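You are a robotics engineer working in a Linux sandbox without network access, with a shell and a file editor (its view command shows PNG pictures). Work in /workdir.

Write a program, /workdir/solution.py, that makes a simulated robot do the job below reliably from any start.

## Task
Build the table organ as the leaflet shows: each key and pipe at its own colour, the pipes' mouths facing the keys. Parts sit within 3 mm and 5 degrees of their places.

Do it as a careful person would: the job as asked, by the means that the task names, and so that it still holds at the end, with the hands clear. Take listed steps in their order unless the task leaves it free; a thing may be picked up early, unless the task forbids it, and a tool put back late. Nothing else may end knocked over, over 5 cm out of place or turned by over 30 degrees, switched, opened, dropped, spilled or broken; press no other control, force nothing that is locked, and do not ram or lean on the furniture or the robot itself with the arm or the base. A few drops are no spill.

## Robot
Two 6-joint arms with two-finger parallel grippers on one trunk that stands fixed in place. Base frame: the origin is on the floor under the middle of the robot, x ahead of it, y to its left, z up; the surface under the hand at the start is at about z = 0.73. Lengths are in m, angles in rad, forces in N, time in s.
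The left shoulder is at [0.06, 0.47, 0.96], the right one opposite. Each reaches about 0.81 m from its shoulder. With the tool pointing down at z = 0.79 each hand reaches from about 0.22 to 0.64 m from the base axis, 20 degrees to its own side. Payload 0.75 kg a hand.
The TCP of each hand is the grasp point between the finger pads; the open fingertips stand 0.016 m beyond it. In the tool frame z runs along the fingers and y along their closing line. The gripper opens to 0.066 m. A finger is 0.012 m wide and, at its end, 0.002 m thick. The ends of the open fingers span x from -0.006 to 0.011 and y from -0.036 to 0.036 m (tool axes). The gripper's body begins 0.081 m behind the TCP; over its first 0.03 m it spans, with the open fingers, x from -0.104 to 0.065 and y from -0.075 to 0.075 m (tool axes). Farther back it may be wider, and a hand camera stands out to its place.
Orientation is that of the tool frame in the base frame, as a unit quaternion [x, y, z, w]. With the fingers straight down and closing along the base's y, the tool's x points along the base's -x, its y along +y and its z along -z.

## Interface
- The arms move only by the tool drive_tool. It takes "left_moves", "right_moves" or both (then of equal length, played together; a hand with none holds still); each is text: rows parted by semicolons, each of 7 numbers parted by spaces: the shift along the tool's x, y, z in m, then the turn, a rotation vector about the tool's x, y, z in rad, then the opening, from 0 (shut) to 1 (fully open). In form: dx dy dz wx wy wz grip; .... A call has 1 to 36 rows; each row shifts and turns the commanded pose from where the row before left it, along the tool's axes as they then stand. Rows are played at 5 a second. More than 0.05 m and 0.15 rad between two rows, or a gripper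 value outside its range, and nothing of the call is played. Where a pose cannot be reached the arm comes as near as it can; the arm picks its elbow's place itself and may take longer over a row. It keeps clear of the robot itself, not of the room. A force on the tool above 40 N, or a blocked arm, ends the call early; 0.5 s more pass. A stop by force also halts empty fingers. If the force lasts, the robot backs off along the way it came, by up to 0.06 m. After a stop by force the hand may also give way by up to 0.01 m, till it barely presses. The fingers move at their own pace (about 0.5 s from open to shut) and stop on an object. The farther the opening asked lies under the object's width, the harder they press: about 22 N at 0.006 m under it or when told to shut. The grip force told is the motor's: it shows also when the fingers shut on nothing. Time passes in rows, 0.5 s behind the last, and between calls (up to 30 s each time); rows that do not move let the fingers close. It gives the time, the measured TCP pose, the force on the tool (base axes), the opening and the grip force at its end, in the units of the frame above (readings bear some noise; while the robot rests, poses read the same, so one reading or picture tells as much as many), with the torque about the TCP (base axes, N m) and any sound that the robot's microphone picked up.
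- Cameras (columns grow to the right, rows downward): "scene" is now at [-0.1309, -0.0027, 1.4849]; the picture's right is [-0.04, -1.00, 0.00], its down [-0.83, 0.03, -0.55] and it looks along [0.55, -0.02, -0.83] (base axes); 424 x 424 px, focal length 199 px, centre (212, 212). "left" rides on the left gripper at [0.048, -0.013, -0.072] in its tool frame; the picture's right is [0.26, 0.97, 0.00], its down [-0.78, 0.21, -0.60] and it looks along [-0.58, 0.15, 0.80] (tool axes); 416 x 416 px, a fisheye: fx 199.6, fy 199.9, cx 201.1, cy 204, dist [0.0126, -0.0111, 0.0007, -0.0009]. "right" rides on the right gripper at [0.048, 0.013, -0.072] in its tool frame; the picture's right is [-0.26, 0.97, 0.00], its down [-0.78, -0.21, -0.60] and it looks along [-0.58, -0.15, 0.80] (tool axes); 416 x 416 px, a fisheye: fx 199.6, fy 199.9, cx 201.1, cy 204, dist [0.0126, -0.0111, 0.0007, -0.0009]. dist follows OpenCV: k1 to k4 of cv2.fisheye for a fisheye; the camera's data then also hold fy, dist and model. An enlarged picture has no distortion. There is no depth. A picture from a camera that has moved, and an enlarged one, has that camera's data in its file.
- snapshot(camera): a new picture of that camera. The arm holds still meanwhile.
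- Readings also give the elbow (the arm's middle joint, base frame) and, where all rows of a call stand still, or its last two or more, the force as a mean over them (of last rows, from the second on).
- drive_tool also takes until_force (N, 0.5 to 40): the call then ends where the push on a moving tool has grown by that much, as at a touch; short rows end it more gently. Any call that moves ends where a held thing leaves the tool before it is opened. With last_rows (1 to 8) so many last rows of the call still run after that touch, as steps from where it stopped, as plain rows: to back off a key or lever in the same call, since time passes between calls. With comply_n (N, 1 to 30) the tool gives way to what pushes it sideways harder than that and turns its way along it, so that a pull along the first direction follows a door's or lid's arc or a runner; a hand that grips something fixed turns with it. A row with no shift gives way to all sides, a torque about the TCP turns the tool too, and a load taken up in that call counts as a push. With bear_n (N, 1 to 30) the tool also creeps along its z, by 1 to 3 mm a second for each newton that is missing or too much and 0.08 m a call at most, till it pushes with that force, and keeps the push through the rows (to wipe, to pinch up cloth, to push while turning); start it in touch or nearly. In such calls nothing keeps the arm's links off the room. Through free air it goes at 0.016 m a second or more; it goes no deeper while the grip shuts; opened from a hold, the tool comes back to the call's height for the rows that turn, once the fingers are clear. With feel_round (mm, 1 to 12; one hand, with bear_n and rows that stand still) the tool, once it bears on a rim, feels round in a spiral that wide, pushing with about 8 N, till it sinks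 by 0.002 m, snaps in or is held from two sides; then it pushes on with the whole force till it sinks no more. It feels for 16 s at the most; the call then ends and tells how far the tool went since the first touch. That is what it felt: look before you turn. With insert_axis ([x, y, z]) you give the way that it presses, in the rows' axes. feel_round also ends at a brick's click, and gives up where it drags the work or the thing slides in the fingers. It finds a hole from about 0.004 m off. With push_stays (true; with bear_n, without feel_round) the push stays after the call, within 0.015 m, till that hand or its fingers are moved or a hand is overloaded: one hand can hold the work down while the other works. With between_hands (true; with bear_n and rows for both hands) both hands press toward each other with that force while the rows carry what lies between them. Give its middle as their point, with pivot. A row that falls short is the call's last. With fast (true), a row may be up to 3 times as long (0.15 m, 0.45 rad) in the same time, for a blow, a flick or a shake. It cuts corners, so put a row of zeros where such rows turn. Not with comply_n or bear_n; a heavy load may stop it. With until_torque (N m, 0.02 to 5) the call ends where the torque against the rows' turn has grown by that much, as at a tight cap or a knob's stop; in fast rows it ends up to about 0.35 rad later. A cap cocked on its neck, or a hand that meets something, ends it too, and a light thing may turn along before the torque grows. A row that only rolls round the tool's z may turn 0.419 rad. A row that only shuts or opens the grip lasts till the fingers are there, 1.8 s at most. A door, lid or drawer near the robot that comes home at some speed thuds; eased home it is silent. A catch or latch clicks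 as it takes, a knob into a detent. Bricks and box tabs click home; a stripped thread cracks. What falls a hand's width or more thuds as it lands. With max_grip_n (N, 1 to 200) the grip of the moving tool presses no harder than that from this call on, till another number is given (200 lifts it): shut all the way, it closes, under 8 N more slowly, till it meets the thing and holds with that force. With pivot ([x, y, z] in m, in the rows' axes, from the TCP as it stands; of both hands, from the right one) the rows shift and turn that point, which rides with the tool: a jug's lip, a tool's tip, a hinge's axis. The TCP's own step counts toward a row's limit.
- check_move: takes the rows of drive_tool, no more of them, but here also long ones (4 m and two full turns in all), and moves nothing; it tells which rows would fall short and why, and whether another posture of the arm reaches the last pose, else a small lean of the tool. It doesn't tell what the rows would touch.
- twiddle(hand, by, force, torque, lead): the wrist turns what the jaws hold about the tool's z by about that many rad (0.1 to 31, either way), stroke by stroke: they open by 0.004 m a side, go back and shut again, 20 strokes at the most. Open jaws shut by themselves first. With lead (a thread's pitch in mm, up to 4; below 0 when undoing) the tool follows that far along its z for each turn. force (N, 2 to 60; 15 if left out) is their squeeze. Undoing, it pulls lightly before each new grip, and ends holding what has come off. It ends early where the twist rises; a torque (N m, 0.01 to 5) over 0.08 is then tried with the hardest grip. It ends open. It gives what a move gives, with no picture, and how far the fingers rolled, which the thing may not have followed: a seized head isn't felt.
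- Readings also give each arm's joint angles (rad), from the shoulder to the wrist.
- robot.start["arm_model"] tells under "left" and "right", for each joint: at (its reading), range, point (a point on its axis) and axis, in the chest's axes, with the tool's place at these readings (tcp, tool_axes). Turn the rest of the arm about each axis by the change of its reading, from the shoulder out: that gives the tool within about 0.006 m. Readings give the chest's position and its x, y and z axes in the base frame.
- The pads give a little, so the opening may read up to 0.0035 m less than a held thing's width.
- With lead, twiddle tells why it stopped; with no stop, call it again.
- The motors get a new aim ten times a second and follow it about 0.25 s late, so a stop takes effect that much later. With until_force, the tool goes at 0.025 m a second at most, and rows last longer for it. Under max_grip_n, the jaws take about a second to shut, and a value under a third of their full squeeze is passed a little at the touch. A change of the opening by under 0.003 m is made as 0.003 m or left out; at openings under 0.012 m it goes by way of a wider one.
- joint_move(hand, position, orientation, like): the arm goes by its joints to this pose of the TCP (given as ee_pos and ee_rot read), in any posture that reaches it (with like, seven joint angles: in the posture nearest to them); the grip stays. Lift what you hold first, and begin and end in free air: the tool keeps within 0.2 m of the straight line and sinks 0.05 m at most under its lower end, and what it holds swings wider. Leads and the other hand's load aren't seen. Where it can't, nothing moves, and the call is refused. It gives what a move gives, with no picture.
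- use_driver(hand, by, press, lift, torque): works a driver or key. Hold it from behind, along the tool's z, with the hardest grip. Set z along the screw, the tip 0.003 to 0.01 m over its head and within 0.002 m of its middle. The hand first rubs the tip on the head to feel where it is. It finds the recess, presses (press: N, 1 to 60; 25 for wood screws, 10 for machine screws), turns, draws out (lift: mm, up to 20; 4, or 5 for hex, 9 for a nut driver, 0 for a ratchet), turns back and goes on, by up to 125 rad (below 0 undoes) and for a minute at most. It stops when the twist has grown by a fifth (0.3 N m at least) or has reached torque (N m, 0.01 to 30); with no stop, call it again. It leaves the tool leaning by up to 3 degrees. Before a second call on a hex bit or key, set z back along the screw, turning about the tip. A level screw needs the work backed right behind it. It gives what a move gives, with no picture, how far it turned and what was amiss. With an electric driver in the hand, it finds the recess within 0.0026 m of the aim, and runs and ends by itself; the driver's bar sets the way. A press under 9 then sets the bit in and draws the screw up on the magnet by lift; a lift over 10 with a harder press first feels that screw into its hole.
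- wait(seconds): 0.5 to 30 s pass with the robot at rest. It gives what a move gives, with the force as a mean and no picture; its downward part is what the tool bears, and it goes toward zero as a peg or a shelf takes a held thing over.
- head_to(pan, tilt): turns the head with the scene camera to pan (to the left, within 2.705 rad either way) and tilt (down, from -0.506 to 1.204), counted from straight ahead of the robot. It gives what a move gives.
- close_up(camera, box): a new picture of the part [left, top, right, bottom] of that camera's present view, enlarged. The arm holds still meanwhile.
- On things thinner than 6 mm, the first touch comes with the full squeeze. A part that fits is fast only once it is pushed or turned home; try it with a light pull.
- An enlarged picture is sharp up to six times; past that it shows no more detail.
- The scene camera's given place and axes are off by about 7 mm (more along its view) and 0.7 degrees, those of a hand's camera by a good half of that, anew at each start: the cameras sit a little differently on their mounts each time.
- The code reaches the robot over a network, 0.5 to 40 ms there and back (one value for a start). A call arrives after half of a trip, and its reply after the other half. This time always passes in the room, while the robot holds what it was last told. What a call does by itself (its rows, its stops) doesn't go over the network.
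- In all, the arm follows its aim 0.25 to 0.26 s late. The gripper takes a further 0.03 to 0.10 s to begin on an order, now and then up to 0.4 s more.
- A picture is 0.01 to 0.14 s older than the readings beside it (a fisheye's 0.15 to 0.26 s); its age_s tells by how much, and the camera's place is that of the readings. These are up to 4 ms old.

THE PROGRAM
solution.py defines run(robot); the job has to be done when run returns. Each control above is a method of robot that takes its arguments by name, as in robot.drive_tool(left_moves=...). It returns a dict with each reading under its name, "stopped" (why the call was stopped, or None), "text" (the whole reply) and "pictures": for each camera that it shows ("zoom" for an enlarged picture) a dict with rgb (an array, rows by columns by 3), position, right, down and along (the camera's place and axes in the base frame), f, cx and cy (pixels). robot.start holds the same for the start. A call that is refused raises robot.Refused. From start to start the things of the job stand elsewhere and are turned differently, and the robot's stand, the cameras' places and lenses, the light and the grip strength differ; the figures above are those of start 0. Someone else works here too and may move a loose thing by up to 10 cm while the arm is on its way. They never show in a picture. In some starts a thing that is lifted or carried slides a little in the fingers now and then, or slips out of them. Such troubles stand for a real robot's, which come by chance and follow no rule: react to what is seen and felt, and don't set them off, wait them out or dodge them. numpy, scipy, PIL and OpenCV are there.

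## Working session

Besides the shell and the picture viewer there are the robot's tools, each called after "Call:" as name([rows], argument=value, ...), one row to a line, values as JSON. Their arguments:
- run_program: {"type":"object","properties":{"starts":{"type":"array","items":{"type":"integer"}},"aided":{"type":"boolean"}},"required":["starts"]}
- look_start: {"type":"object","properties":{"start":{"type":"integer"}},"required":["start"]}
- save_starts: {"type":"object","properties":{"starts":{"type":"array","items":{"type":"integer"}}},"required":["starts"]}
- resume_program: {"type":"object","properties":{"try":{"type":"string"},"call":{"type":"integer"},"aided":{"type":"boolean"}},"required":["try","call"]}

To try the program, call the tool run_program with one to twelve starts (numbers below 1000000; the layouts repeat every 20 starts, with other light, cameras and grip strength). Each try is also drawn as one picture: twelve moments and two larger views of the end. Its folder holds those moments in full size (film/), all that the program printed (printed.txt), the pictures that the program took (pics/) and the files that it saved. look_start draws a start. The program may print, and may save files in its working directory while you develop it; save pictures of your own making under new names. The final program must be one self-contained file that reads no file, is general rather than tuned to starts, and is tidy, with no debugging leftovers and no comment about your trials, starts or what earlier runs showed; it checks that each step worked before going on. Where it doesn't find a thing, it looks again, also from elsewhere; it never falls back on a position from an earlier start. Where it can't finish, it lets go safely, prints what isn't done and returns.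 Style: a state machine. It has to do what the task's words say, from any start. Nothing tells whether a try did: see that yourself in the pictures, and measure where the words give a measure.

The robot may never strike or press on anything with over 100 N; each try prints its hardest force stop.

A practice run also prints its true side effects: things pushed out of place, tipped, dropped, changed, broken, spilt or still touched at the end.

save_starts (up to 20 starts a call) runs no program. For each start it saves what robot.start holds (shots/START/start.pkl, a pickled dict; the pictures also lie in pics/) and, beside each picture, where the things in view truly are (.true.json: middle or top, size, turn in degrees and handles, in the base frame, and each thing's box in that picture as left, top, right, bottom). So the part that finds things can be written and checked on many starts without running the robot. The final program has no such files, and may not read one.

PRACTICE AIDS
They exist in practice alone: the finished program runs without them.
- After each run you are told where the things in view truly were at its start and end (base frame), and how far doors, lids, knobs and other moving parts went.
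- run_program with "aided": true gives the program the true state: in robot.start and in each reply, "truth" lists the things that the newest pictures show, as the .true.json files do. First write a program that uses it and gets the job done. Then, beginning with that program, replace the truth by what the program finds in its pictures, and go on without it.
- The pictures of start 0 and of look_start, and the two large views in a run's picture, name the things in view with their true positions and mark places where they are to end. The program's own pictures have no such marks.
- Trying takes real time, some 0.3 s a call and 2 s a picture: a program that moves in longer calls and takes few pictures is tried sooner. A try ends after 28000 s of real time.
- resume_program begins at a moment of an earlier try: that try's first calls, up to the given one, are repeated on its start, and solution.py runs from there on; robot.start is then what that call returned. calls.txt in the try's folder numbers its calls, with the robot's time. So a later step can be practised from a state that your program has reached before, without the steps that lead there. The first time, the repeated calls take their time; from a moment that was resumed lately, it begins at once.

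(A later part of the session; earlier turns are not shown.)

```bash
cd /workdir && cat parts/40_arm.py parts/50_scene.py
```

```text
# ---------------------------------------------------------------- moving an arm

READING_STEP = 2 * np.pi / 4096
BACKLASH = np.array([1.3, 1.2, 2.0, 4.5, 2.2, 3.5]) * 1e-3
FRICTION = np.array([1.5, 1.1, 2.0, 3.0, 6.0, 3.0]) * 1e-3
FRICTION_PER_LOAD = np.array([0, 1.7, 1.6, 0, 0, 0]) * 1e-3
SAG_PER_LOAD = np.array([0, 2.95, 1.8, 0, 5.0, 0]) * 1e-3
LONGEST_MOVE = np.array([0.7, 0.7, 0.7, 1.0, 0.9, 1.8])
STRAIGHT_WRIST = 0.15
SWEEP = np.array([0.65, 0.65, 0.5, 0.22, 0.25, 0.13])


class Trouble(Exception):
    """A step didn't work."""


def allowed(q, margin=0.0):
    return bool((q > LOWEST - margin).all() and (q < HIGHEST + margin).all())


def partway(a, b, t):
    """Joint angles between two others, kept off the straight wrist, where a pose doesn't tell the two rolls apart."""
    q = a + (b - a) * t
    q[4] = np.copysign(max(abs(q[4]), STRAIGHT_WRIST), q[4])
    return q


def gravity_load(side, q):
    """Rough torques (N m) that the arm's weight puts on its joints."""
    shoulder, (elbow, wrist, T) = shoulder_of(side), chain(side, q)
    across, forearm = Rz(SIDES[side] * q[0]) @ Y, (wrist - elbow) / FOREARM
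    roll = SIDES[side] * forearm
    pitch = Rotation.from_rotvec(q[3] * roll).apply(across)
    joints = ((shoulder, Z), (shoulder, across), (elbow, across), (wrist, roll), (wrist, pitch), (wrist, SIDES[side] * T[:3, 2]))
    weights = ((1, 10, (shoulder + elbow) / 2), (2, 8, (elbow + wrist) / 2), (5, 9, apply(T, (-0.02, 0, -0.12))))
    return np.array([sum(w * np.cross(axis, Z) @ (centre - point) for last, w, centre in weights if j <= last)
                     for j, (point, axis) in enumerate(joints)])


def limb_box(a, b):
    return Boxes([pose(Rotation.align_vectors([b - a], [Z])[0].as_matrix(), (a + b) / 2)],
                 [(0.85 * LIMB_RADIUS, 0.85 * LIMB_RADIUS, np.linalg.norm(b - a) / 2)])


def arm_boxes(side, q, opening):
    elbow, wrist, T = chain(side, q)
    return (HAND_BODY + finger_boxes(opening)).moved(T) + limb_box(shoulder_of(side), elbow) + limb_box(elbow, wrist)


def arm_room(side, q, points, obstacles, limit):
    """The clearance of the forearm and of points that ride with the tool, also from each other."""
    elbow, wrist, T = chain(side, q)
    bones, along = np.linspace(elbow, wrist, 11), (wrist - elbow) / FOREARM
    outer = apply(T, points[points[:, 2] > -0.146]) - elbow
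    aside = np.linalg.norm(outer - np.clip(outer @ along, 0, FOREARM - 0.04)[:, None] * along, axis=1)
    return min(obstacles.clearance(apply(T, points), limit), obstacles.clearance(bones, limit + LIMB_RADIUS) - LIMB_RADIUS,
               3 * (aside.min() - LIMB_RADIUS))


class Arm:
    """One arm. Its joint angles q are the readings plus the calibrated offsets and the gears' play."""

    def __init__(self, robot, side):
        self.robot, self.side = robot, side
        self.mount = CAMERA_MOUNTS[side]
        self.offset, self.play, self.trim = np.zeros(6), np.zeros(6), np.zeros((2, 6))
        self.read = self.command = np.array(robot.start[side + "_joint angles"])[JOINTS] + READING_STEP / 2
        self.opening = self.width = robot.start[side + "_gripper_width"]
        self.way, self.settled = np.zeros(6), True
        self.part = self.grasp = self.planned = None
        self.learnt_at = self.read

    @property
    def q(self):
        return self.read + self.offset + self.play

    @property
    def T(self):
        return tool_at(self.side, self.q)

    def boxes(self):
        return arm_boxes(self.side, self.q, self.width)

    def points(self):
        """Points of the hand and of what it holds, in the tool frame."""
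        load = [apply(inv(self.grasp), self.part.surface)] if self.part else []
        return np.vstack([HAND_POINTS, finger_points(self.width)] + load)

    def note(self, reply):
        read = np.array(reply[self.side + "_joint angles"])[JOINTS] + READING_STEP / 2
        self.play = np.clip(self.play - (read - self.read), -BACKLASH, BACKLASH)
        self.read, self.width = read, reply[self.side + "_gripper_width"]
        if self.part:
            self.part.T = self.T @ inv(self.grasp)
        return reply["stopped"]

    def nearby(self, T, like):
        return [q for q in postures(self.side, T) if np.abs(q - like).max() < 1.3 and allowed(q, RESERVE)]

    def solve(self, T, like=None):
        """The joint angles for T that are nearest to like, or to the present ones."""
        like = self.q if like is None else like
        found = self.nearby(T, like)
        if not found:
            raise Trouble(f"the {self.side} arm can't reach there")
        return min(found, key=lambda q: np.abs(q - like).sum())

    def aim(self, q, way):
        """The command that brings the joints to rest at q when each arrives in its direction way."""
        load = gravity_load(self.side, q)
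        lead = way * (BACKLASH + FRICTION + FRICTION_PER_LOAD * np.abs(load)) - SAG_PER_LOAD * load
        command = q - self.offset + lead + self.trim[(way > 0).astype(int), range(6)]
        return np.clip(command, LOWEST - 1.3 * RESERVE, HIGHEST + 1.3 * RESERVE)

    def move(self, q, way=None):
        """One move by the joints, toward q."""
        before = self.q
        way = np.where(q > before, 1.0, -1.0) if way is None else way
        command = self.aim(q, way)
        T = tool_at(self.side, command)
        try:
            reply = self.robot.joint_move(hand=self.side, position=T[:3, 3].tolist(), like=np.insert(command, 2, 0).tolist(),
                                          orientation=Rotation.from_matrix(T[:3, :3]).as_quat().tolist())
        except self.robot.Refused as refusal:
            if np.abs(q - before).max() < 0.15:
                raise Trouble(f"a move of the {self.side} arm was refused: {refusal}")
            self.move(partway(before, q, 0.5))
            return self.move(q)
        self.command, self.way, self.settled = command, way, False
        stopped = self.note(reply)
        if stopped or np.abs(q - self.q).max() > 0.08:
            raise Trouble(f"the {self.side} arm was stopped: {stopped or 'it fell short'}")

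    def settle(self):
        if not self.settled:
            self.note(self.robot.wait(seconds=0.5))
            self.settled = True

    def step(self, q, way=None):
        """Moves to q and comes to rest. What a joint misses by is learnt for its next move in that direction."""
        before = self.q
        self.move(q, way)
        self.settle()
        learn = np.flatnonzero(self.way * (self.q - before) > (3e-3 if way is None else -1e-3))
        gain = 0.5 if np.abs(q - self.learnt_at).max() < 0.1 else 0.8
        self.trim[(self.way[learn] > 0).astype(int), learn] += gain * (q - self.q)[learn]
        self.trim, self.learnt_at = np.clip(self.trim, -0.02, 0.02), q

    def follow(self, path):
        for q in path:
            start = self.q
            count = max(1, int(np.ceil(np.abs((q - start) / LONGEST_MOVE).max())))
            for k in range(1, count):
                self.move(partway(start, q, k / count))
            self.move(q)

    def way_along(self, T, direction):
        """The direction in which each joint turns when the tool goes on from T in a direction."""
        q = self.solve(T)
        return np.where(q > self.solve(shift(*-0.005 * direction) @ T, q), 1.0, -1.0)

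    def approach(self, T, direction, way):
        """Comes to T with every joint arriving in its direction way, which makes small corrections exact."""
        q = self.solve(T)
        behind = way * (q - self.q)
        if (behind < np.where(way == self.way, -0.4e-3, 2e-3)).any():
            self.move(self.solve(shift(*-0.004 * direction) @ T, q) - 4e-3 * way)
        self.step(q, way)

    def drive(self, commands):
        """Plays rows through the given joint commands."""
        poses = [tool_at(self.side, self.command)]
        for T in (tool_at(self.side, c) for c in commands):
            last, count = poses[-1], int(max(np.array(apart(poses[-1], T)) / (0.04, 0.12))) + 1
            poses += [between(last, T, k / count) for k in range(1, count + 1)]
        grip = min(self.opening / FULL_OPENING, 1)
        rows = [" ".join(f"{v:.6f}" for v in (*to_twist(inv(A) @ B), grip)) for A, B in zip(poses, poses[1:])]
        stopped = self.note(self.robot.drive_tool(**{self.side + "_moves": "; ".join(rows)}))
        self.command, self.settled = self.read if stopped else commands[-1], False
        if stopped:
            raise Trouble(f"the {self.side} arm was stopped: {stopped}")

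    def glide(self, goal, pace=0.012, way=None):
        """A straight move of the tool to goal, by at most pace a row."""
        start, q = self.T, self.q
        distance, angle = apart(start, goal)
        count = int(np.clip(np.ceil(max(distance / pace, angle / 0.08)), 1, 30))
        path = [q] + [q := self.solve(between(start, goal, k / count), q) for k in range(1, count + 1)]
        ways = [np.where(b > a, 1.0, -1.0) if way is None else way for a, b in zip(path, path[1:])]
        self.way = ways[-1]
        self.drive([self.aim(q, w) for q, w in zip(path, ways[:1] + ways)])

    def grip(self, opening):
        self.opening = min(opening, FULL_OPENING)
        self.drive([self.command] * 2)
# ---------------------------------------------------------------- what is where

HEAD_TILT = 0.9
DECK = Boxes.of(((-0.3, -0.7, 0.772), (0.176, 0.7, 0.835)))
DECK_SHADOW = 0.235
FIXTURES = Boxes.of(((-1, -2, 0), (2, 2, TABLE)), ((-0.2, -0.07, 0), (-0.06, 0.07, 1.38)), ((-0.22, -0.12, 1.38), (-0.03, 0.12, 1.6)),
                    ((-0.02, 0.39, 0), (0.13, 0.55, 0.96)), ((-0.02, -0.55, 0), (0.13, -0.39, 0.96)))
OVER_STAND = Boxes.of(((-0.105, -0.055, 0), (0.105, 0.055, 0.216)))
ON_TABLE = spread((4, 4, 0.5), (0.3, 0.3, 3))
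IN_HAND = spread((1.5, 0.5, 1.5), (0.45, 2.5, 0.45))
SLIPPED = spread((7, 0.7, 7), (0.7, 12, 0.7))
JUST_SEEN = spread(0.5, 0.1)
HAND_ERROR = spread(2.5, 0.6)
FIT_FLOOR = spread(0.12, 0.05)
ROUGHLY = spread((8, 8, 0.5), (0.3, 0.3, 8))
ASKEW = spread(7, 10)
WOODS = ("oak", "pine")


def upright(cov, T):
    """A spread along the base's axes, expressed in the frame of a thing at T."""
    return carried(cov, pose(T[:3, :3]))


def guesses(view, thing, rests, level, ignore):
    """Resting poses that put the thing's paint on a patch of that paint in the picture, the likeliest first."""
    found, cover = [], DECK.moved(inv(view.T))
    for rest in rests:
        mark = apply(rest.T, rest.mark)
        for pixels in view.blobs(rest.paint, ignore[rest.paint in WOODS], 15 if rest.paint == "oak" else 1):
            points = view.on_level(pixels[::1 + len(pixels) // 600], level + mark[2])[:, :2]
            middle, (sizes, axes) = points.mean(0), np.linalg.eigh(np.cov(points.T))
            if not 0.5 < np.sqrt(12 * sizes[1]) / rest.length < 1.6 or np.linalg.norm(middle) > 1.1:
                continue
            if rest.axis is None:
                toward = view.T[:2, 3] - middle
                yaws = np.arctan2(toward[0], -toward[1]) + np.arange(-60, 61, 15) * DEG
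            else:
                axis = rest.T[:3, :3] @ rest.axis
                yaws = np.arctan2(axes[1, 1], axes[0, 1]) - np.arctan2(axis[1], axis[0]) + np.array([0, np.pi])
            slips = [(-back, 0) for back in ((0, 4, 8, 12) if points[:, 0].min() < DECK_SHADOW else (0,))]
            if rest.paint == "oak":
                yaws, slips = yaws[0] + np.arange(-15, 16, 5) * DEG, list(product(range(-16, 33, 8), range(-20, 21, 10)))
            poses = [flat(*middle + np.array(slip) * MM, level, yaw) @ shift(*-mark[:2]) @ rest.T for yaw in yaws for slip in slips]
            found += sorted(((rough_score(view, thing.shape, inv(view.T) @ T, cover), T) for T in poses), key=lambda g: -g[0])[:2]
    return [T for score, T in sorted(found, key=lambda g: -g[0]) if score > 0.12]


class Scene:
    """The robot's picture of the table, and the cameras that keep it true."""

    def __init__(self, robot):
        self.robot = robot
        self.arms = [Arm(robot, side) for side in SIDES]
        self.chest, self.stand, self.parts = make_chest(), make_stand(), make_parts()
        self.clutter = Boxes.of(((0.25, -0.7, TABLE), (0.9, 0.7, 0.96)))
        self.white = {name: white_of(picture["rgb"]) for name, picture in robot.start["pictures"].items()}
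        self.head, self.head_error, self.calibrated = None, np.eye(4), False
        for arm in self.arms:
            self.fit_mount(arm, View(robot.start["pictures"][arm.side], self.white[arm.side]))

    def fit_mount(self, arm, view):
        """Finds how a hand's camera sits from where it sees the fingers."""
        T = inv(CAMERA_MOUNTS[arm.side])
        fit = locate(view, finger_outline(arm.width), T, carried(spread((2.3, 2.3, 5), 0.25), T), Boxes(), tries=4)
        if fit.share > 0.7:
            arm.mount = inv(fit.T)

    def fit_offsets(self, sights, head_sight=None):
        """Fits the joints' offsets, the head camera's error and the chest's pose to views of the chest."""
        start = levelled(self.chest.T, TABLE + CHEST_HEIGHT * MM)
        prior = np.r_[np.tile((0.014, 0.018, 0.018, 0.035, 0.035, 0.035), 2), 0.005, 0.005, 0.008, [0.007] * 3, 0.03, 0.03, 0.05]

        def misfit(camera, chest, seen, cov):
            return np.linalg.solve(np.linalg.cholesky(cov + FIT_FLOOR), to_twist(inv(camera @ seen) @ chest))

        def residuals(x):
            chest, out = start @ flat(x[18], x[19], 0, x[20]), [x / prior]
            for arm, q, seen, cov in sights:
                camera = tool_at(arm.side, q + x[:12].reshape(2, 6)[self.arms.index(arm)]) @ arm.mount
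                out.append(misfit(camera, chest, seen, cov + carried(spread(1.1, 0.3), seen)))
            if head_sight:
                out.append(misfit(head_sight[0] @ from_twist(x[12:18]), chest, *head_sight[1:]))
            return np.concatenate(out)

        x = np.zeros(21)
        for loss in ("linear", "soft_l1"):
            x = least_squares(residuals, x, x_scale=prior, loss=loss, f_scale=2.5, ftol=1e-4).x
        for arm, offset in zip(self.arms, x[:12].reshape(2, 6)):
            arm.offset = offset
        if head_sight:
            self.head_error, self.calibrated = from_twist(x[12:18]), True
            self.chest.T = start @ flat(x[18], x[19], 0, x[20])

    def other(self, arm):
        return self.arms[arm is self.arms[0]]

    def solids(self, *but):
        """The boxes of all known things, both arms and the robot's deck."""
        return sum((t.boxes() for t in [self.chest, self.stand] + self.parts + self.arms if t not in but), DECK)

    def obstacles(self, *but):
        """Also the clutter, and the room over the stand while a pipe hasn't been found."""
        unseen = self.stand.T is not None and any(p.kind == "pipe" and p.T is None and not p.handled for p in self.parts)
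        return FIXTURES + self.clutter + self.solids(*but) + (OVER_STAND.moved(self.stand.T) if unseen else Boxes())

    def put(self, thing, T):
        """Records a pose. What is seated on the chest goes with it."""
        thing.T = T
        for part in self.riders(thing):
            part.T = None if T is None else T @ part.seat

    def hand_view(self, arm):
        arm.settle()
        view = View(self.robot.snapshot(camera=arm.side)["pictures"][arm.side], self.white[arm.side])
        view.T, view.cov = arm.T @ arm.mount, HAND_ERROR
        return view

    def aim_head(self):
        self.robot.head_to(pan=0.0, tilt=HEAD_TILT)
        self.robot.wait(seconds=0.5)
        self.head = View(self.robot.snapshot(camera="scene")["pictures"]["scene"], self.white["scene"])

    def head_picture(self, box):
        for arm in self.arms:
            arm.settle()
        return self.robot.close_up(camera="scene", box=[int(v) for v in box])["pictures"]["zoom"]

    def from_head(self, picture):
        view = View(picture, self.white["scene"])
        view.T, view.cov = view.read @ self.head_error, spread(1.5, 0.15) if self.calibrated else view.cov
        return view

    def head_view(self, points):
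        """An enlarged picture of the head camera that shows the points."""
        uv = self.head.project(apply(inv(self.head.read @ self.head_error), points))
        size = int(np.clip(np.ptp(uv, axis=0).max() + 10, 70, 300))
        corner = np.clip((uv.min(0) + uv.max(0) - size) / 2, 0, self.head.image.shape[0] - size).astype(int)
        return self.from_head(self.head_picture([*corner, *corner + size]))

    def overview(self):
        """The whole table in three enlarged pictures side by side."""
        size = min(int(0.64 * self.head.focal[0]), self.head.image.shape[1] // 3)
        left, top = np.round(self.head.centre - (1.5 * size, 0.48 * size))
        tiles = [self.head_picture([left + k * size, top, left + (k + 1) * size, top + size]) for k in range(3)]
        return self.from_head({**tiles[0], "rgb": np.hstack([tile["rgb"] for tile in tiles])})

    def riders(self, thing):
        return [part for part in self.parts if part.seat is not None and thing is self.chest]

    def shape_of(self, thing):
        """The chest is seen with what is seated on it, and the pipe rack adds to its edges."""
        shape = thing.shape
        for part in self.riders(thing):
            shape = shape.joined(part.shape, part.seat, part.name == "pipe rack")
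        return shape

    def cover(self, view, thing):
        """What else may hide a thing from a camera, in that camera's frame."""
        cover = self.solids(thing, *self.riders(thing)).moved(inv(view.T))
        return cover.only(cover.distances(np.zeros(3)) > 0.014)

    def measure(self, view, thing, cov, T=None, least=0.5, in_hand=False):
        """Fits a thing that is expected at T (else where it was last seen). The fit's pose is in the base frame."""
        seen_at = inv(view.T) @ (thing.T if T is None else T)
        cov = cov if in_hand else cov + carried(view.cov, seen_at)
        fit = locate(view, self.shape_of(thing), seen_at, cov, self.cover(view, thing))
        fit.T = view.T @ fit.T
        return fit if fit.share >= least and fit.found >= 20 else None

    def in_sight(self, view, thing):
        line = Outline(view, self.shape_of(thing), inv(view.T) @ thing.T, self.cover(view, thing))
        return (line.inner != line.outer).sum() > 35

    def find(self, view, thing, fallen=False):
        """Searches a whole picture for a thing as it is laid out on the table, or else as it may have fallen."""
        robot = view.behind(DECK.grown(0.003) + self.arms[0].boxes() + self.arms[1].boxes())
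        ignore = robot, robot | view.behind(sum((p.boxes() for p in self.parts if p.kind != "key"), Boxes()).grown(0.002))
        ways = [(thing.rests, TABLE, ROUGHLY)]
        if fallen:
            ways += [(thing.falls, TABLE, ROUGHLY + spread(1, 2))]
            ways += [(thing.rests + thing.falls, TABLE + level * MM, ASKEW) for level in (10, 40, CHEST_HEIGHT + 8)]
        best = None
        for rests, level, cov in ways:
            for T in guesses(view, thing, rests, level, ignore)[:4]:
                fit = self.measure(view, thing, upright(cov, T), T)
                if fit and (best is None or fit.share > best.share + 0.03):
                    best = fit
                if best and best.share > (0.88 if fallen else 0.75):
                    return best
        return best

    def loose(self):
        """The things that stand by themselves, in the order in which they hide each other."""
        parts = [p for p in self.parts if p.seat is None and all(arm.part is not p for arm in self.arms)]
        return [self.chest] + sorted(parts, key=lambda p: p.kind == "pipe" and p.surface[:, 2].max()) + [self.stand]

    def missing(self):
        return [thing for thing in self.loose() if thing.T is None]

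    def check(self, view):
        """Forgets the poses of loose things that the view shows to be gone."""
        for thing in self.loose():
            if thing.T is not None and self.in_sight(view, thing):
                fit = self.measure(view, thing, upright(ON_TABLE, thing.T))
                self.put(thing, fit.T if fit else None)

    def search(self, view):
        """Looks for the things whose poses aren't known."""
        for fallen in (False, True):
            for thing in self.missing():
                fit = self.find(view, thing, fallen) if thing.handled or not fallen else None
                if fit and (fit.share > 0.75 or fallen or not thing.handled):
                    self.put(thing, fit.T)

    def mark_clutter(self, view):
        """Whatever else shows at the back of the table (the leaflet, say) counts as a tall obstacle."""
        light = view.tones[..., 2]
        marked = (cv2.morphologyEx(light, cv2.MORPH_BLACKHAT, np.ones((7, 7))) > 0.13) | (np.abs(view.tones[..., 0]) > 0.25)
        marked &= ~view.behind(self.solids().grown(0.012))
        feet = view.on_level(np.argwhere(marked)[:, ::-1], TABLE)
        feet = feet[(feet[:, 0] > 0.5) & (feet[:, 0] < 0.85) & (np.abs(feet[:, 1]) < 0.6)]
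        self.clutter = Boxes()
        for y in np.arange(-0.6, 0.6, 0.03):
            xs = np.sort(feet[(feet[:, 1] >= y) & (feet[:, 1] < y + 0.03), 0])
            if len(xs) > 12:
                self.clutter += Boxes.of(*[((xs[4] + back, y, TABLE), (xs[4] + 0.15, y + 0.03, TABLE + top))
                                           for back, top in ((0, 0.08), (0.015, 0.16), (0.03, 0.26))])
```

```bash
cd /workdir && cat parts/60_planning.py
```

```text
# ---------------------------------------------------------------- planning

STAND_OFF = 0.05
HOVER = 0.022
PICK_GAPS = (0.016, 0.011, 0.007)
RELEASE_GAP = 0.006
SWAP_GAP = 0.014
SWAP_COST = 1.1
KEEP_BONUS = 0.5
PARKING = (0.25, 0.62, 1.12)
FREE_TABLE = ((0.3, -0.55), (0.72, 0.55))


def strain(q):
    """How awkward a posture is: a stretched elbow, a straight wrist, a joint near its limit."""
    tight = np.maximum(0, np.maximum(q - HIGHEST, LOWEST - q) + 0.2)
    return 5 * max(0, 0.95 - q[2]) ** 2 + 12 * max(0, 0.55 - abs(q[4])) ** 2 + 8 * (tight ** 2).sum()


def posture_for(side, poses):
    """The least strained joint angles for a row of nearby poses, with their strain; or None."""
    best = None
    rows = [postures(side, poses[0])]
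    if not any(allowed(q) for q in rows[0]):
        return None
    rows += [postures(side, T) for T in poses[1:]]
    for qs in zip(*rows):
        if all(allowed(q) and abs(q[4]) > 0.25 and np.abs(q - qs[0]).max() < 0.8 for q in qs):
            cost = max(strain(q) for q in qs)
            if best is None or cost < best[0]:
                best = cost, qs
    return best


def backed(T, distance=STAND_OFF):
    return T @ shift(z=-distance)


class Hold:
    """An arm's grasp of a part that is at the pose T. Postures: at the part, backed off from it, and raised with it."""

    def __init__(self, arm, grasp, T, qs, gap, cost):
        self.arm, self.grasp, self.T, self.qs, self.gap, self.cost = arm, grasp, T, qs, gap, cost


def holds(arms, grasps, T, obstacles, gaps, lift):
    """The ways in which the arms can hold a part at T, come and go, and raise it by lift."""
    found = []
    for grasp in grasps:
        tool = T @ grasp.T
        reach = [(arm, posture_for(arm.side, [tool, backed(tool), raised(tool, lift)])) for arm in arms]
        reach = [(arm, *best) for arm, best in reach if best]
        if not reach or obstacles.clearance(apply(backed(tool), finger_points(grasp.width + gaps[0])), 0.01) < 0.005:
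            continue
        rooms = (obstacles.clearance(apply(tool, finger_track(grasp.width + gap, STAND_OFF)), 0.004) for gap in gaps)
        gap, finger_room = next(((gap, room) for gap, room in zip(gaps, rooms) if room > 0.4 * MM), (None, 0))
        for arm, cost, qs in reach if gap else ():
            room = min(arm_room(arm.side, q, HAND_POINTS, obstacles, 0.025) for q in qs)
            if room > 0.006:
                tightness = (1 - room / 0.025) ** 2 + 0.5 * (1 - finger_room / 0.004) ** 2 + 0.4 * gaps.index(gap)
                found.append(Hold(arm, grasp, T, qs, gap, cost + tightness + grasp.cost / 2))
    return sorted(found, key=lambda h: h.cost)


def lift_for(part):
    return 0.055 if part.kind == "pipe" else 0.045


class Planner:
    """Chooses grasps, hand-overs and paths."""

    def __init__(self, scene):
        self.scene = scene
        self.rng = np.random.default_rng(1)
        self.lenses = {side: View(scene.robot.start["pictures"][side], scene.white[side]) for side in SIDES}

    def still(self, *but):
        return self.scene.obstacles(*self.scene.arms, *but)

    def picks(self, part):
        grasps = part.grasps + (part.spare if tilt_of(part.T) > 30 * DEG else [])
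        return holds(self.scene.arms, grasps, part.T, self.still(part), PICK_GAPS, lift_for(part))

    def places(self, part, arms, grasps):
        found = [hold for home in part.homes for hold in
                 holds(arms, grasps, self.scene.chest.T @ home, self.still(part), (RELEASE_GAP,), part.depth + HOVER)]
        for hold in found:
            hold.cost += np.log1p((self.blur(part, hold) / MM) ** 2)
        return sorted(found, key=lambda h: h.cost)

    def blur(self, part, hold):
        """How badly the hand's camera can tell where the held part's feet are on the chest."""
        side, chest = hold.arm.side, self.scene.chest
        tool = inv(CAMERA_MOUNTS[side])
        held = tool @ inv(hold.grasp.T)
        base = held @ inv(raised(hold.T, part.depth)) @ chest.T
        fingers = finger_boxes(hold.grasp.width).moved(tool)
        cov = 0
        for shape, T, prior, cover in ((part.shape, held, carried(IN_HAND, inv(hold.grasp.T)), fingers),
                                       (self.scene.shape_of(chest), base, carried(HAND_ERROR, base), fingers + part.shape.boxes.moved(held))):
            line = Outline(self.lenses[side], shape, T, cover, spacing=9.0)
            J = edge_jacobian(self.lenses[side], line, T)[line.inner != line.outer]
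            cov += carried(np.linalg.inv(J.T @ J / EDGE_NOISE ** 2 + np.linalg.inv(prior)), inv(T) @ held)
        return max(np.sqrt(np.trace(carried(cov, shift(*foot))[:2, :2])) for foot in part.feet)

    def swap(self, part, giver, given, taker, taken):
        """Where two arms can hold a part at once with these grasps: the giver's and the taker's Hold, or None."""
        relative = inv(given.T) @ taken.T
        closed = HAND_BODY.grown(0.012) + finger_boxes(given.width + SWAP_GAP)
        points = np.vstack([finger_points(taken.width + SWAP_GAP), HAND_POINTS])
        room = min(closed.clearance(apply(T, points), 0.03) for T in (relative, backed(relative, 0.03), shift(z=0.03) @ relative))
        if room < 0.014:
            return None
        middle = (given.T[:3, 3] + taken.T[:3, 3]) / 2
        inward = [np.array([0.3, 0.8 * SIDES[arm.side], -0.5]) for arm in (giver, taker)]
        facing = Rotation.align_vectors(inward, [given.T[:3, 2], taken.T[:3, 2]])[0]
        obstacles, found = self.still(part), []
        for _ in range(60):
            R = (Rotation.from_rotvec(self.rng.normal(0, (0.3, 0.7, 0.3))) * facing).as_matrix()
            T = pose(R, self.rng.uniform((0.32, -0.12, 0.93), (0.45, 0.12, 1.12)) - R @ middle)
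            both = [posture_for(arm.side, [T @ g.T, backed(T @ g.T, 0.06)]) for arm, g in ((giver, given), (taker, taken))]
            if None not in both:
                found.append((both[0][0] + both[1][0] + 3 * (apply(T, middle)[2] - 0.93), T, both[0][1], both[1][1]))
        for cost, T, mine, theirs in sorted(found, key=lambda f: f[0])[:12]:
            limbs = arm_boxes(giver.side, mine[0], given.width).only(slice(-2, None))
            if (obstacles.clearance(apply(T, part.surface)) > 0.035
                    and all(arm_room(giver.side, q, HAND_POINTS, obstacles, 0.04) > 0.035 for q in mine)
                    and all(arm_room(taker.side, q, HAND_POINTS, obstacles + limbs, 0.04) > 0.035 for q in theirs)):
                cost += 1 - room / 0.03 + taken.cost / 2
                return Hold(giver, given, T, mine, SWAP_GAP, cost), Hold(taker, taken, T, theirs, SWAP_GAP, 0)
        return None

    def swap_toward(self, part, starts, ends):
        """The cheapest pair of a start and an end on different arms with a hand-over between them."""
        pairs = sorted(((a.cost + b.cost, a, b) for a in starts for b in ends if a.arm is not b.arm), key=lambda p: p[0])
        best = None
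        for cost, a, b in pairs[:1500]:
            if best and cost > best[0] - 0.5:
                break
            meeting = self.swap(part, a.arm, a.grasp.square, b.arm, b.grasp)
            if meeting and (best is None or cost + meeting[0].cost < best[0]):
                best = cost + meeting[0].cost, a, meeting
        return best

    def first_hold(self, part):
        """How to pick a part up so that it gets to its place most easily."""
        picks, places = self.picks(part), self.places(part, self.scene.arms, part.square)
        if not picks or not places:
            raise Trouble(f"no hand can reach {'the place of ' if picks else ''}the {part.name}")
        direct = [(a.cost + b.cost, a) for a in picks for b in places if a.arm is b.arm and a.grasp.square is b.grasp]
        best = min(direct, key=lambda d: d[0], default=(np.inf, picks[0]))
        if best[0] > picks[0].cost + places[0].cost + SWAP_COST:
            swap = self.swap_toward(part, picks, places)
            if swap and swap[0] + SWAP_COST < best[0]:
                best = swap
        return best[1]

    def next_holds(self, arm):
        """For a held part: its Hold at its place, or else the two Holds of a hand-over, which may be the first of two."""
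        part, taker = arm.part, self.scene.other(arm)
        now = Hold(arm, Grasp(arm.grasp, arm.width, arm.planned.cost), part.T, None, 0, 0)
        options = [(hold.cost - KEEP_BONUS, [hold]) for hold in self.places(part, [arm], [now.grasp])[:1]]

        def worth(least):
            return all(cost > least for cost, _ in options)

        if worth(SWAP_COST):
            swap = self.swap_toward(part, [now], self.places(part, [taker], part.square))
            options += [(swap[0] + SWAP_COST, swap[2])] if swap else []
        ends = self.places(part, [arm], part.square)[:6] if worth(2 * SWAP_COST + 1) else []
        for grasp in sorted(part.square, key=lambda g: g.cost) if ends else ():
            meeting = self.swap(part, arm, now.grasp, taker, grasp)
            end = meeting and next((end for end in ends if self.swap(part, taker, grasp, arm, end.grasp)), None)
            if end:
                options.append((end.cost + 2 * SWAP_COST + 1, meeting))
                break
        if not options:
            raise Trouble(f"the {part.name} can't be taken to its place as it is held")
        return min(options, key=lambda option: option[0])[1]

    def free_spot(self, arm, keep_clear):
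        """A Hold that sets the held part down on the table, as near to a way of resting as the grasp allows."""
        part, grasp = arm.part, Grasp(arm.grasp, arm.width)
        obstacles = self.still(part) + keep_clear
        others = obstacles.only(slice(1, None))
        ways = [(part.rests, 0)] * (part.kind != "pipe") + [(part.falls, lean) for lean in (0, 25, 50)]
        for rests, lean in ways:
            found = []
            for _ in range(1500):
                yaw, spin = self.rng.uniform(-np.pi, np.pi, 2)
                R = Rz(yaw) @ Rx(lean * DEG) @ Rz(spin) @ rests[self.rng.integers(len(rests))].T[:3, :3]
                T = pose(R, (*self.rng.uniform(*FREE_TABLE), TABLE - (part.surface @ R[2]).min()))
                points = apply(T, part.surface)
                if (points[:, :2] > FREE_TABLE[0]).all() and (points[:, :2] < FREE_TABLE[1]).all() and others.clearance(points) > 0.025:
                    found += holds([arm], [grasp], T, obstacles, PICK_GAPS[:1], lift_for(part))
            if found:
                return min(found, key=lambda hold: hold.cost + apart(hold.T, part.T)[0])
        raise Trouble(f"there is no room to put the {part.name} down")

    def route(self, arm, goal, widening=0.12):
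        """Joint angles by which an arm and its load get to goal with a berth that widens away from both ends."""
        obstacles, points, start = self.scene.obstacles(arm, arm.part), arm.points(), arm.q
        ends = [(q, arm_room(arm.side, q, points, obstacles, 0.04)) for q in (start, goal)]

        def length(path):
            return (np.abs(np.diff(path, axis=0)) @ SWEEP).sum()

        def free(a, b):
            for t in self.rng.permutation(np.linspace(0, 1, int(length([a, b]) / 0.025) + 3)):
                q = a + t * (b - a)
                needed = min(0.03, *(min(room, 0.6 * room) + widening * length([q, end]) - 1e-4 for end, room in ends))
                if arm_room(arm.side, q, points, obstacles, 0.035) < needed:
                    return False
            return True

        def exits(q):
            T = tool_at(arm.side, q)
            vias = [v for P in (raised(T, 0.05), backed(T, 0.07), raised(backed(T), 0.08), shift(-0.04, 0, 0.17) @ T)
                    for v in postures(arm.side, P) if allowed(v, RESERVE) and np.abs(v - q).max() < 1.2 and abs(v[4]) > STRAIGHT_WRIST]
            return [[]] + [[v] for v in vias if free(q, v)]

        if free(start, goal):
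            return [goal]
        outs, ins = [[start] + e for e in exits(start)], [e + [goal] for e in exits(goal)]
        for a, b in sorted(((a, b) for a in outs for b in ins), key=lambda p: length(p[0] + p[1])):
            if free(a[-1], b[0]):
                return a[1:] + b
        for attempt in range(150):
            via = start + self.rng.uniform(0.1, 0.9, 6) * (goal - start) + self.rng.normal(0, 0.15 + attempt / 200, 6)
            via = partway(start, np.clip(via - (0, 0.3, 0, 0, 0, 0), LOWEST, HIGHEST), 1)
            a = next((a for a in outs[::-1] if free(a[-1], via)), None)
            b = a and next((b for b in ins[::-1] if free(via, b[0])), None)
            if b:
                return a[1:] + [via] + b
        if widening > 0.05:
            return self.route(arm, goal, 0.03)
        raise Trouble(f"the {arm.side} arm finds no free way")

    def viewpoint(self, arm, target, tilt, roll, distance):
        """A free posture from which a hand's camera sees a point beside the fingers, or None."""
        heading = np.arctan2(*(target - shoulder_of(arm.side))[1::-1])
        obstacles = self.scene.obstacles(arm)
        for more_tilt, farther in ((0, 0), (12, 0), (0, 0.05), (12, 0.05), (24, 0.05), (12, 0.11), (24, 0.11), (36, 0.11)):
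            R = Rz(heading) @ Ry(-(tilt + more_tilt) * DEG) @ DOWN @ Rz(roll * DEG)
            eye = target - (distance + farther) * R @ (-0.3, 0, 0.95)
            best = posture_for(arm.side, [pose(R, eye - R @ arm.mount[:3, 3])])
            if best and arm_room(arm.side, best[1][0], arm.points(), obstacles, 0.05) > 0.045:
                return best[1][0]
        return None
```

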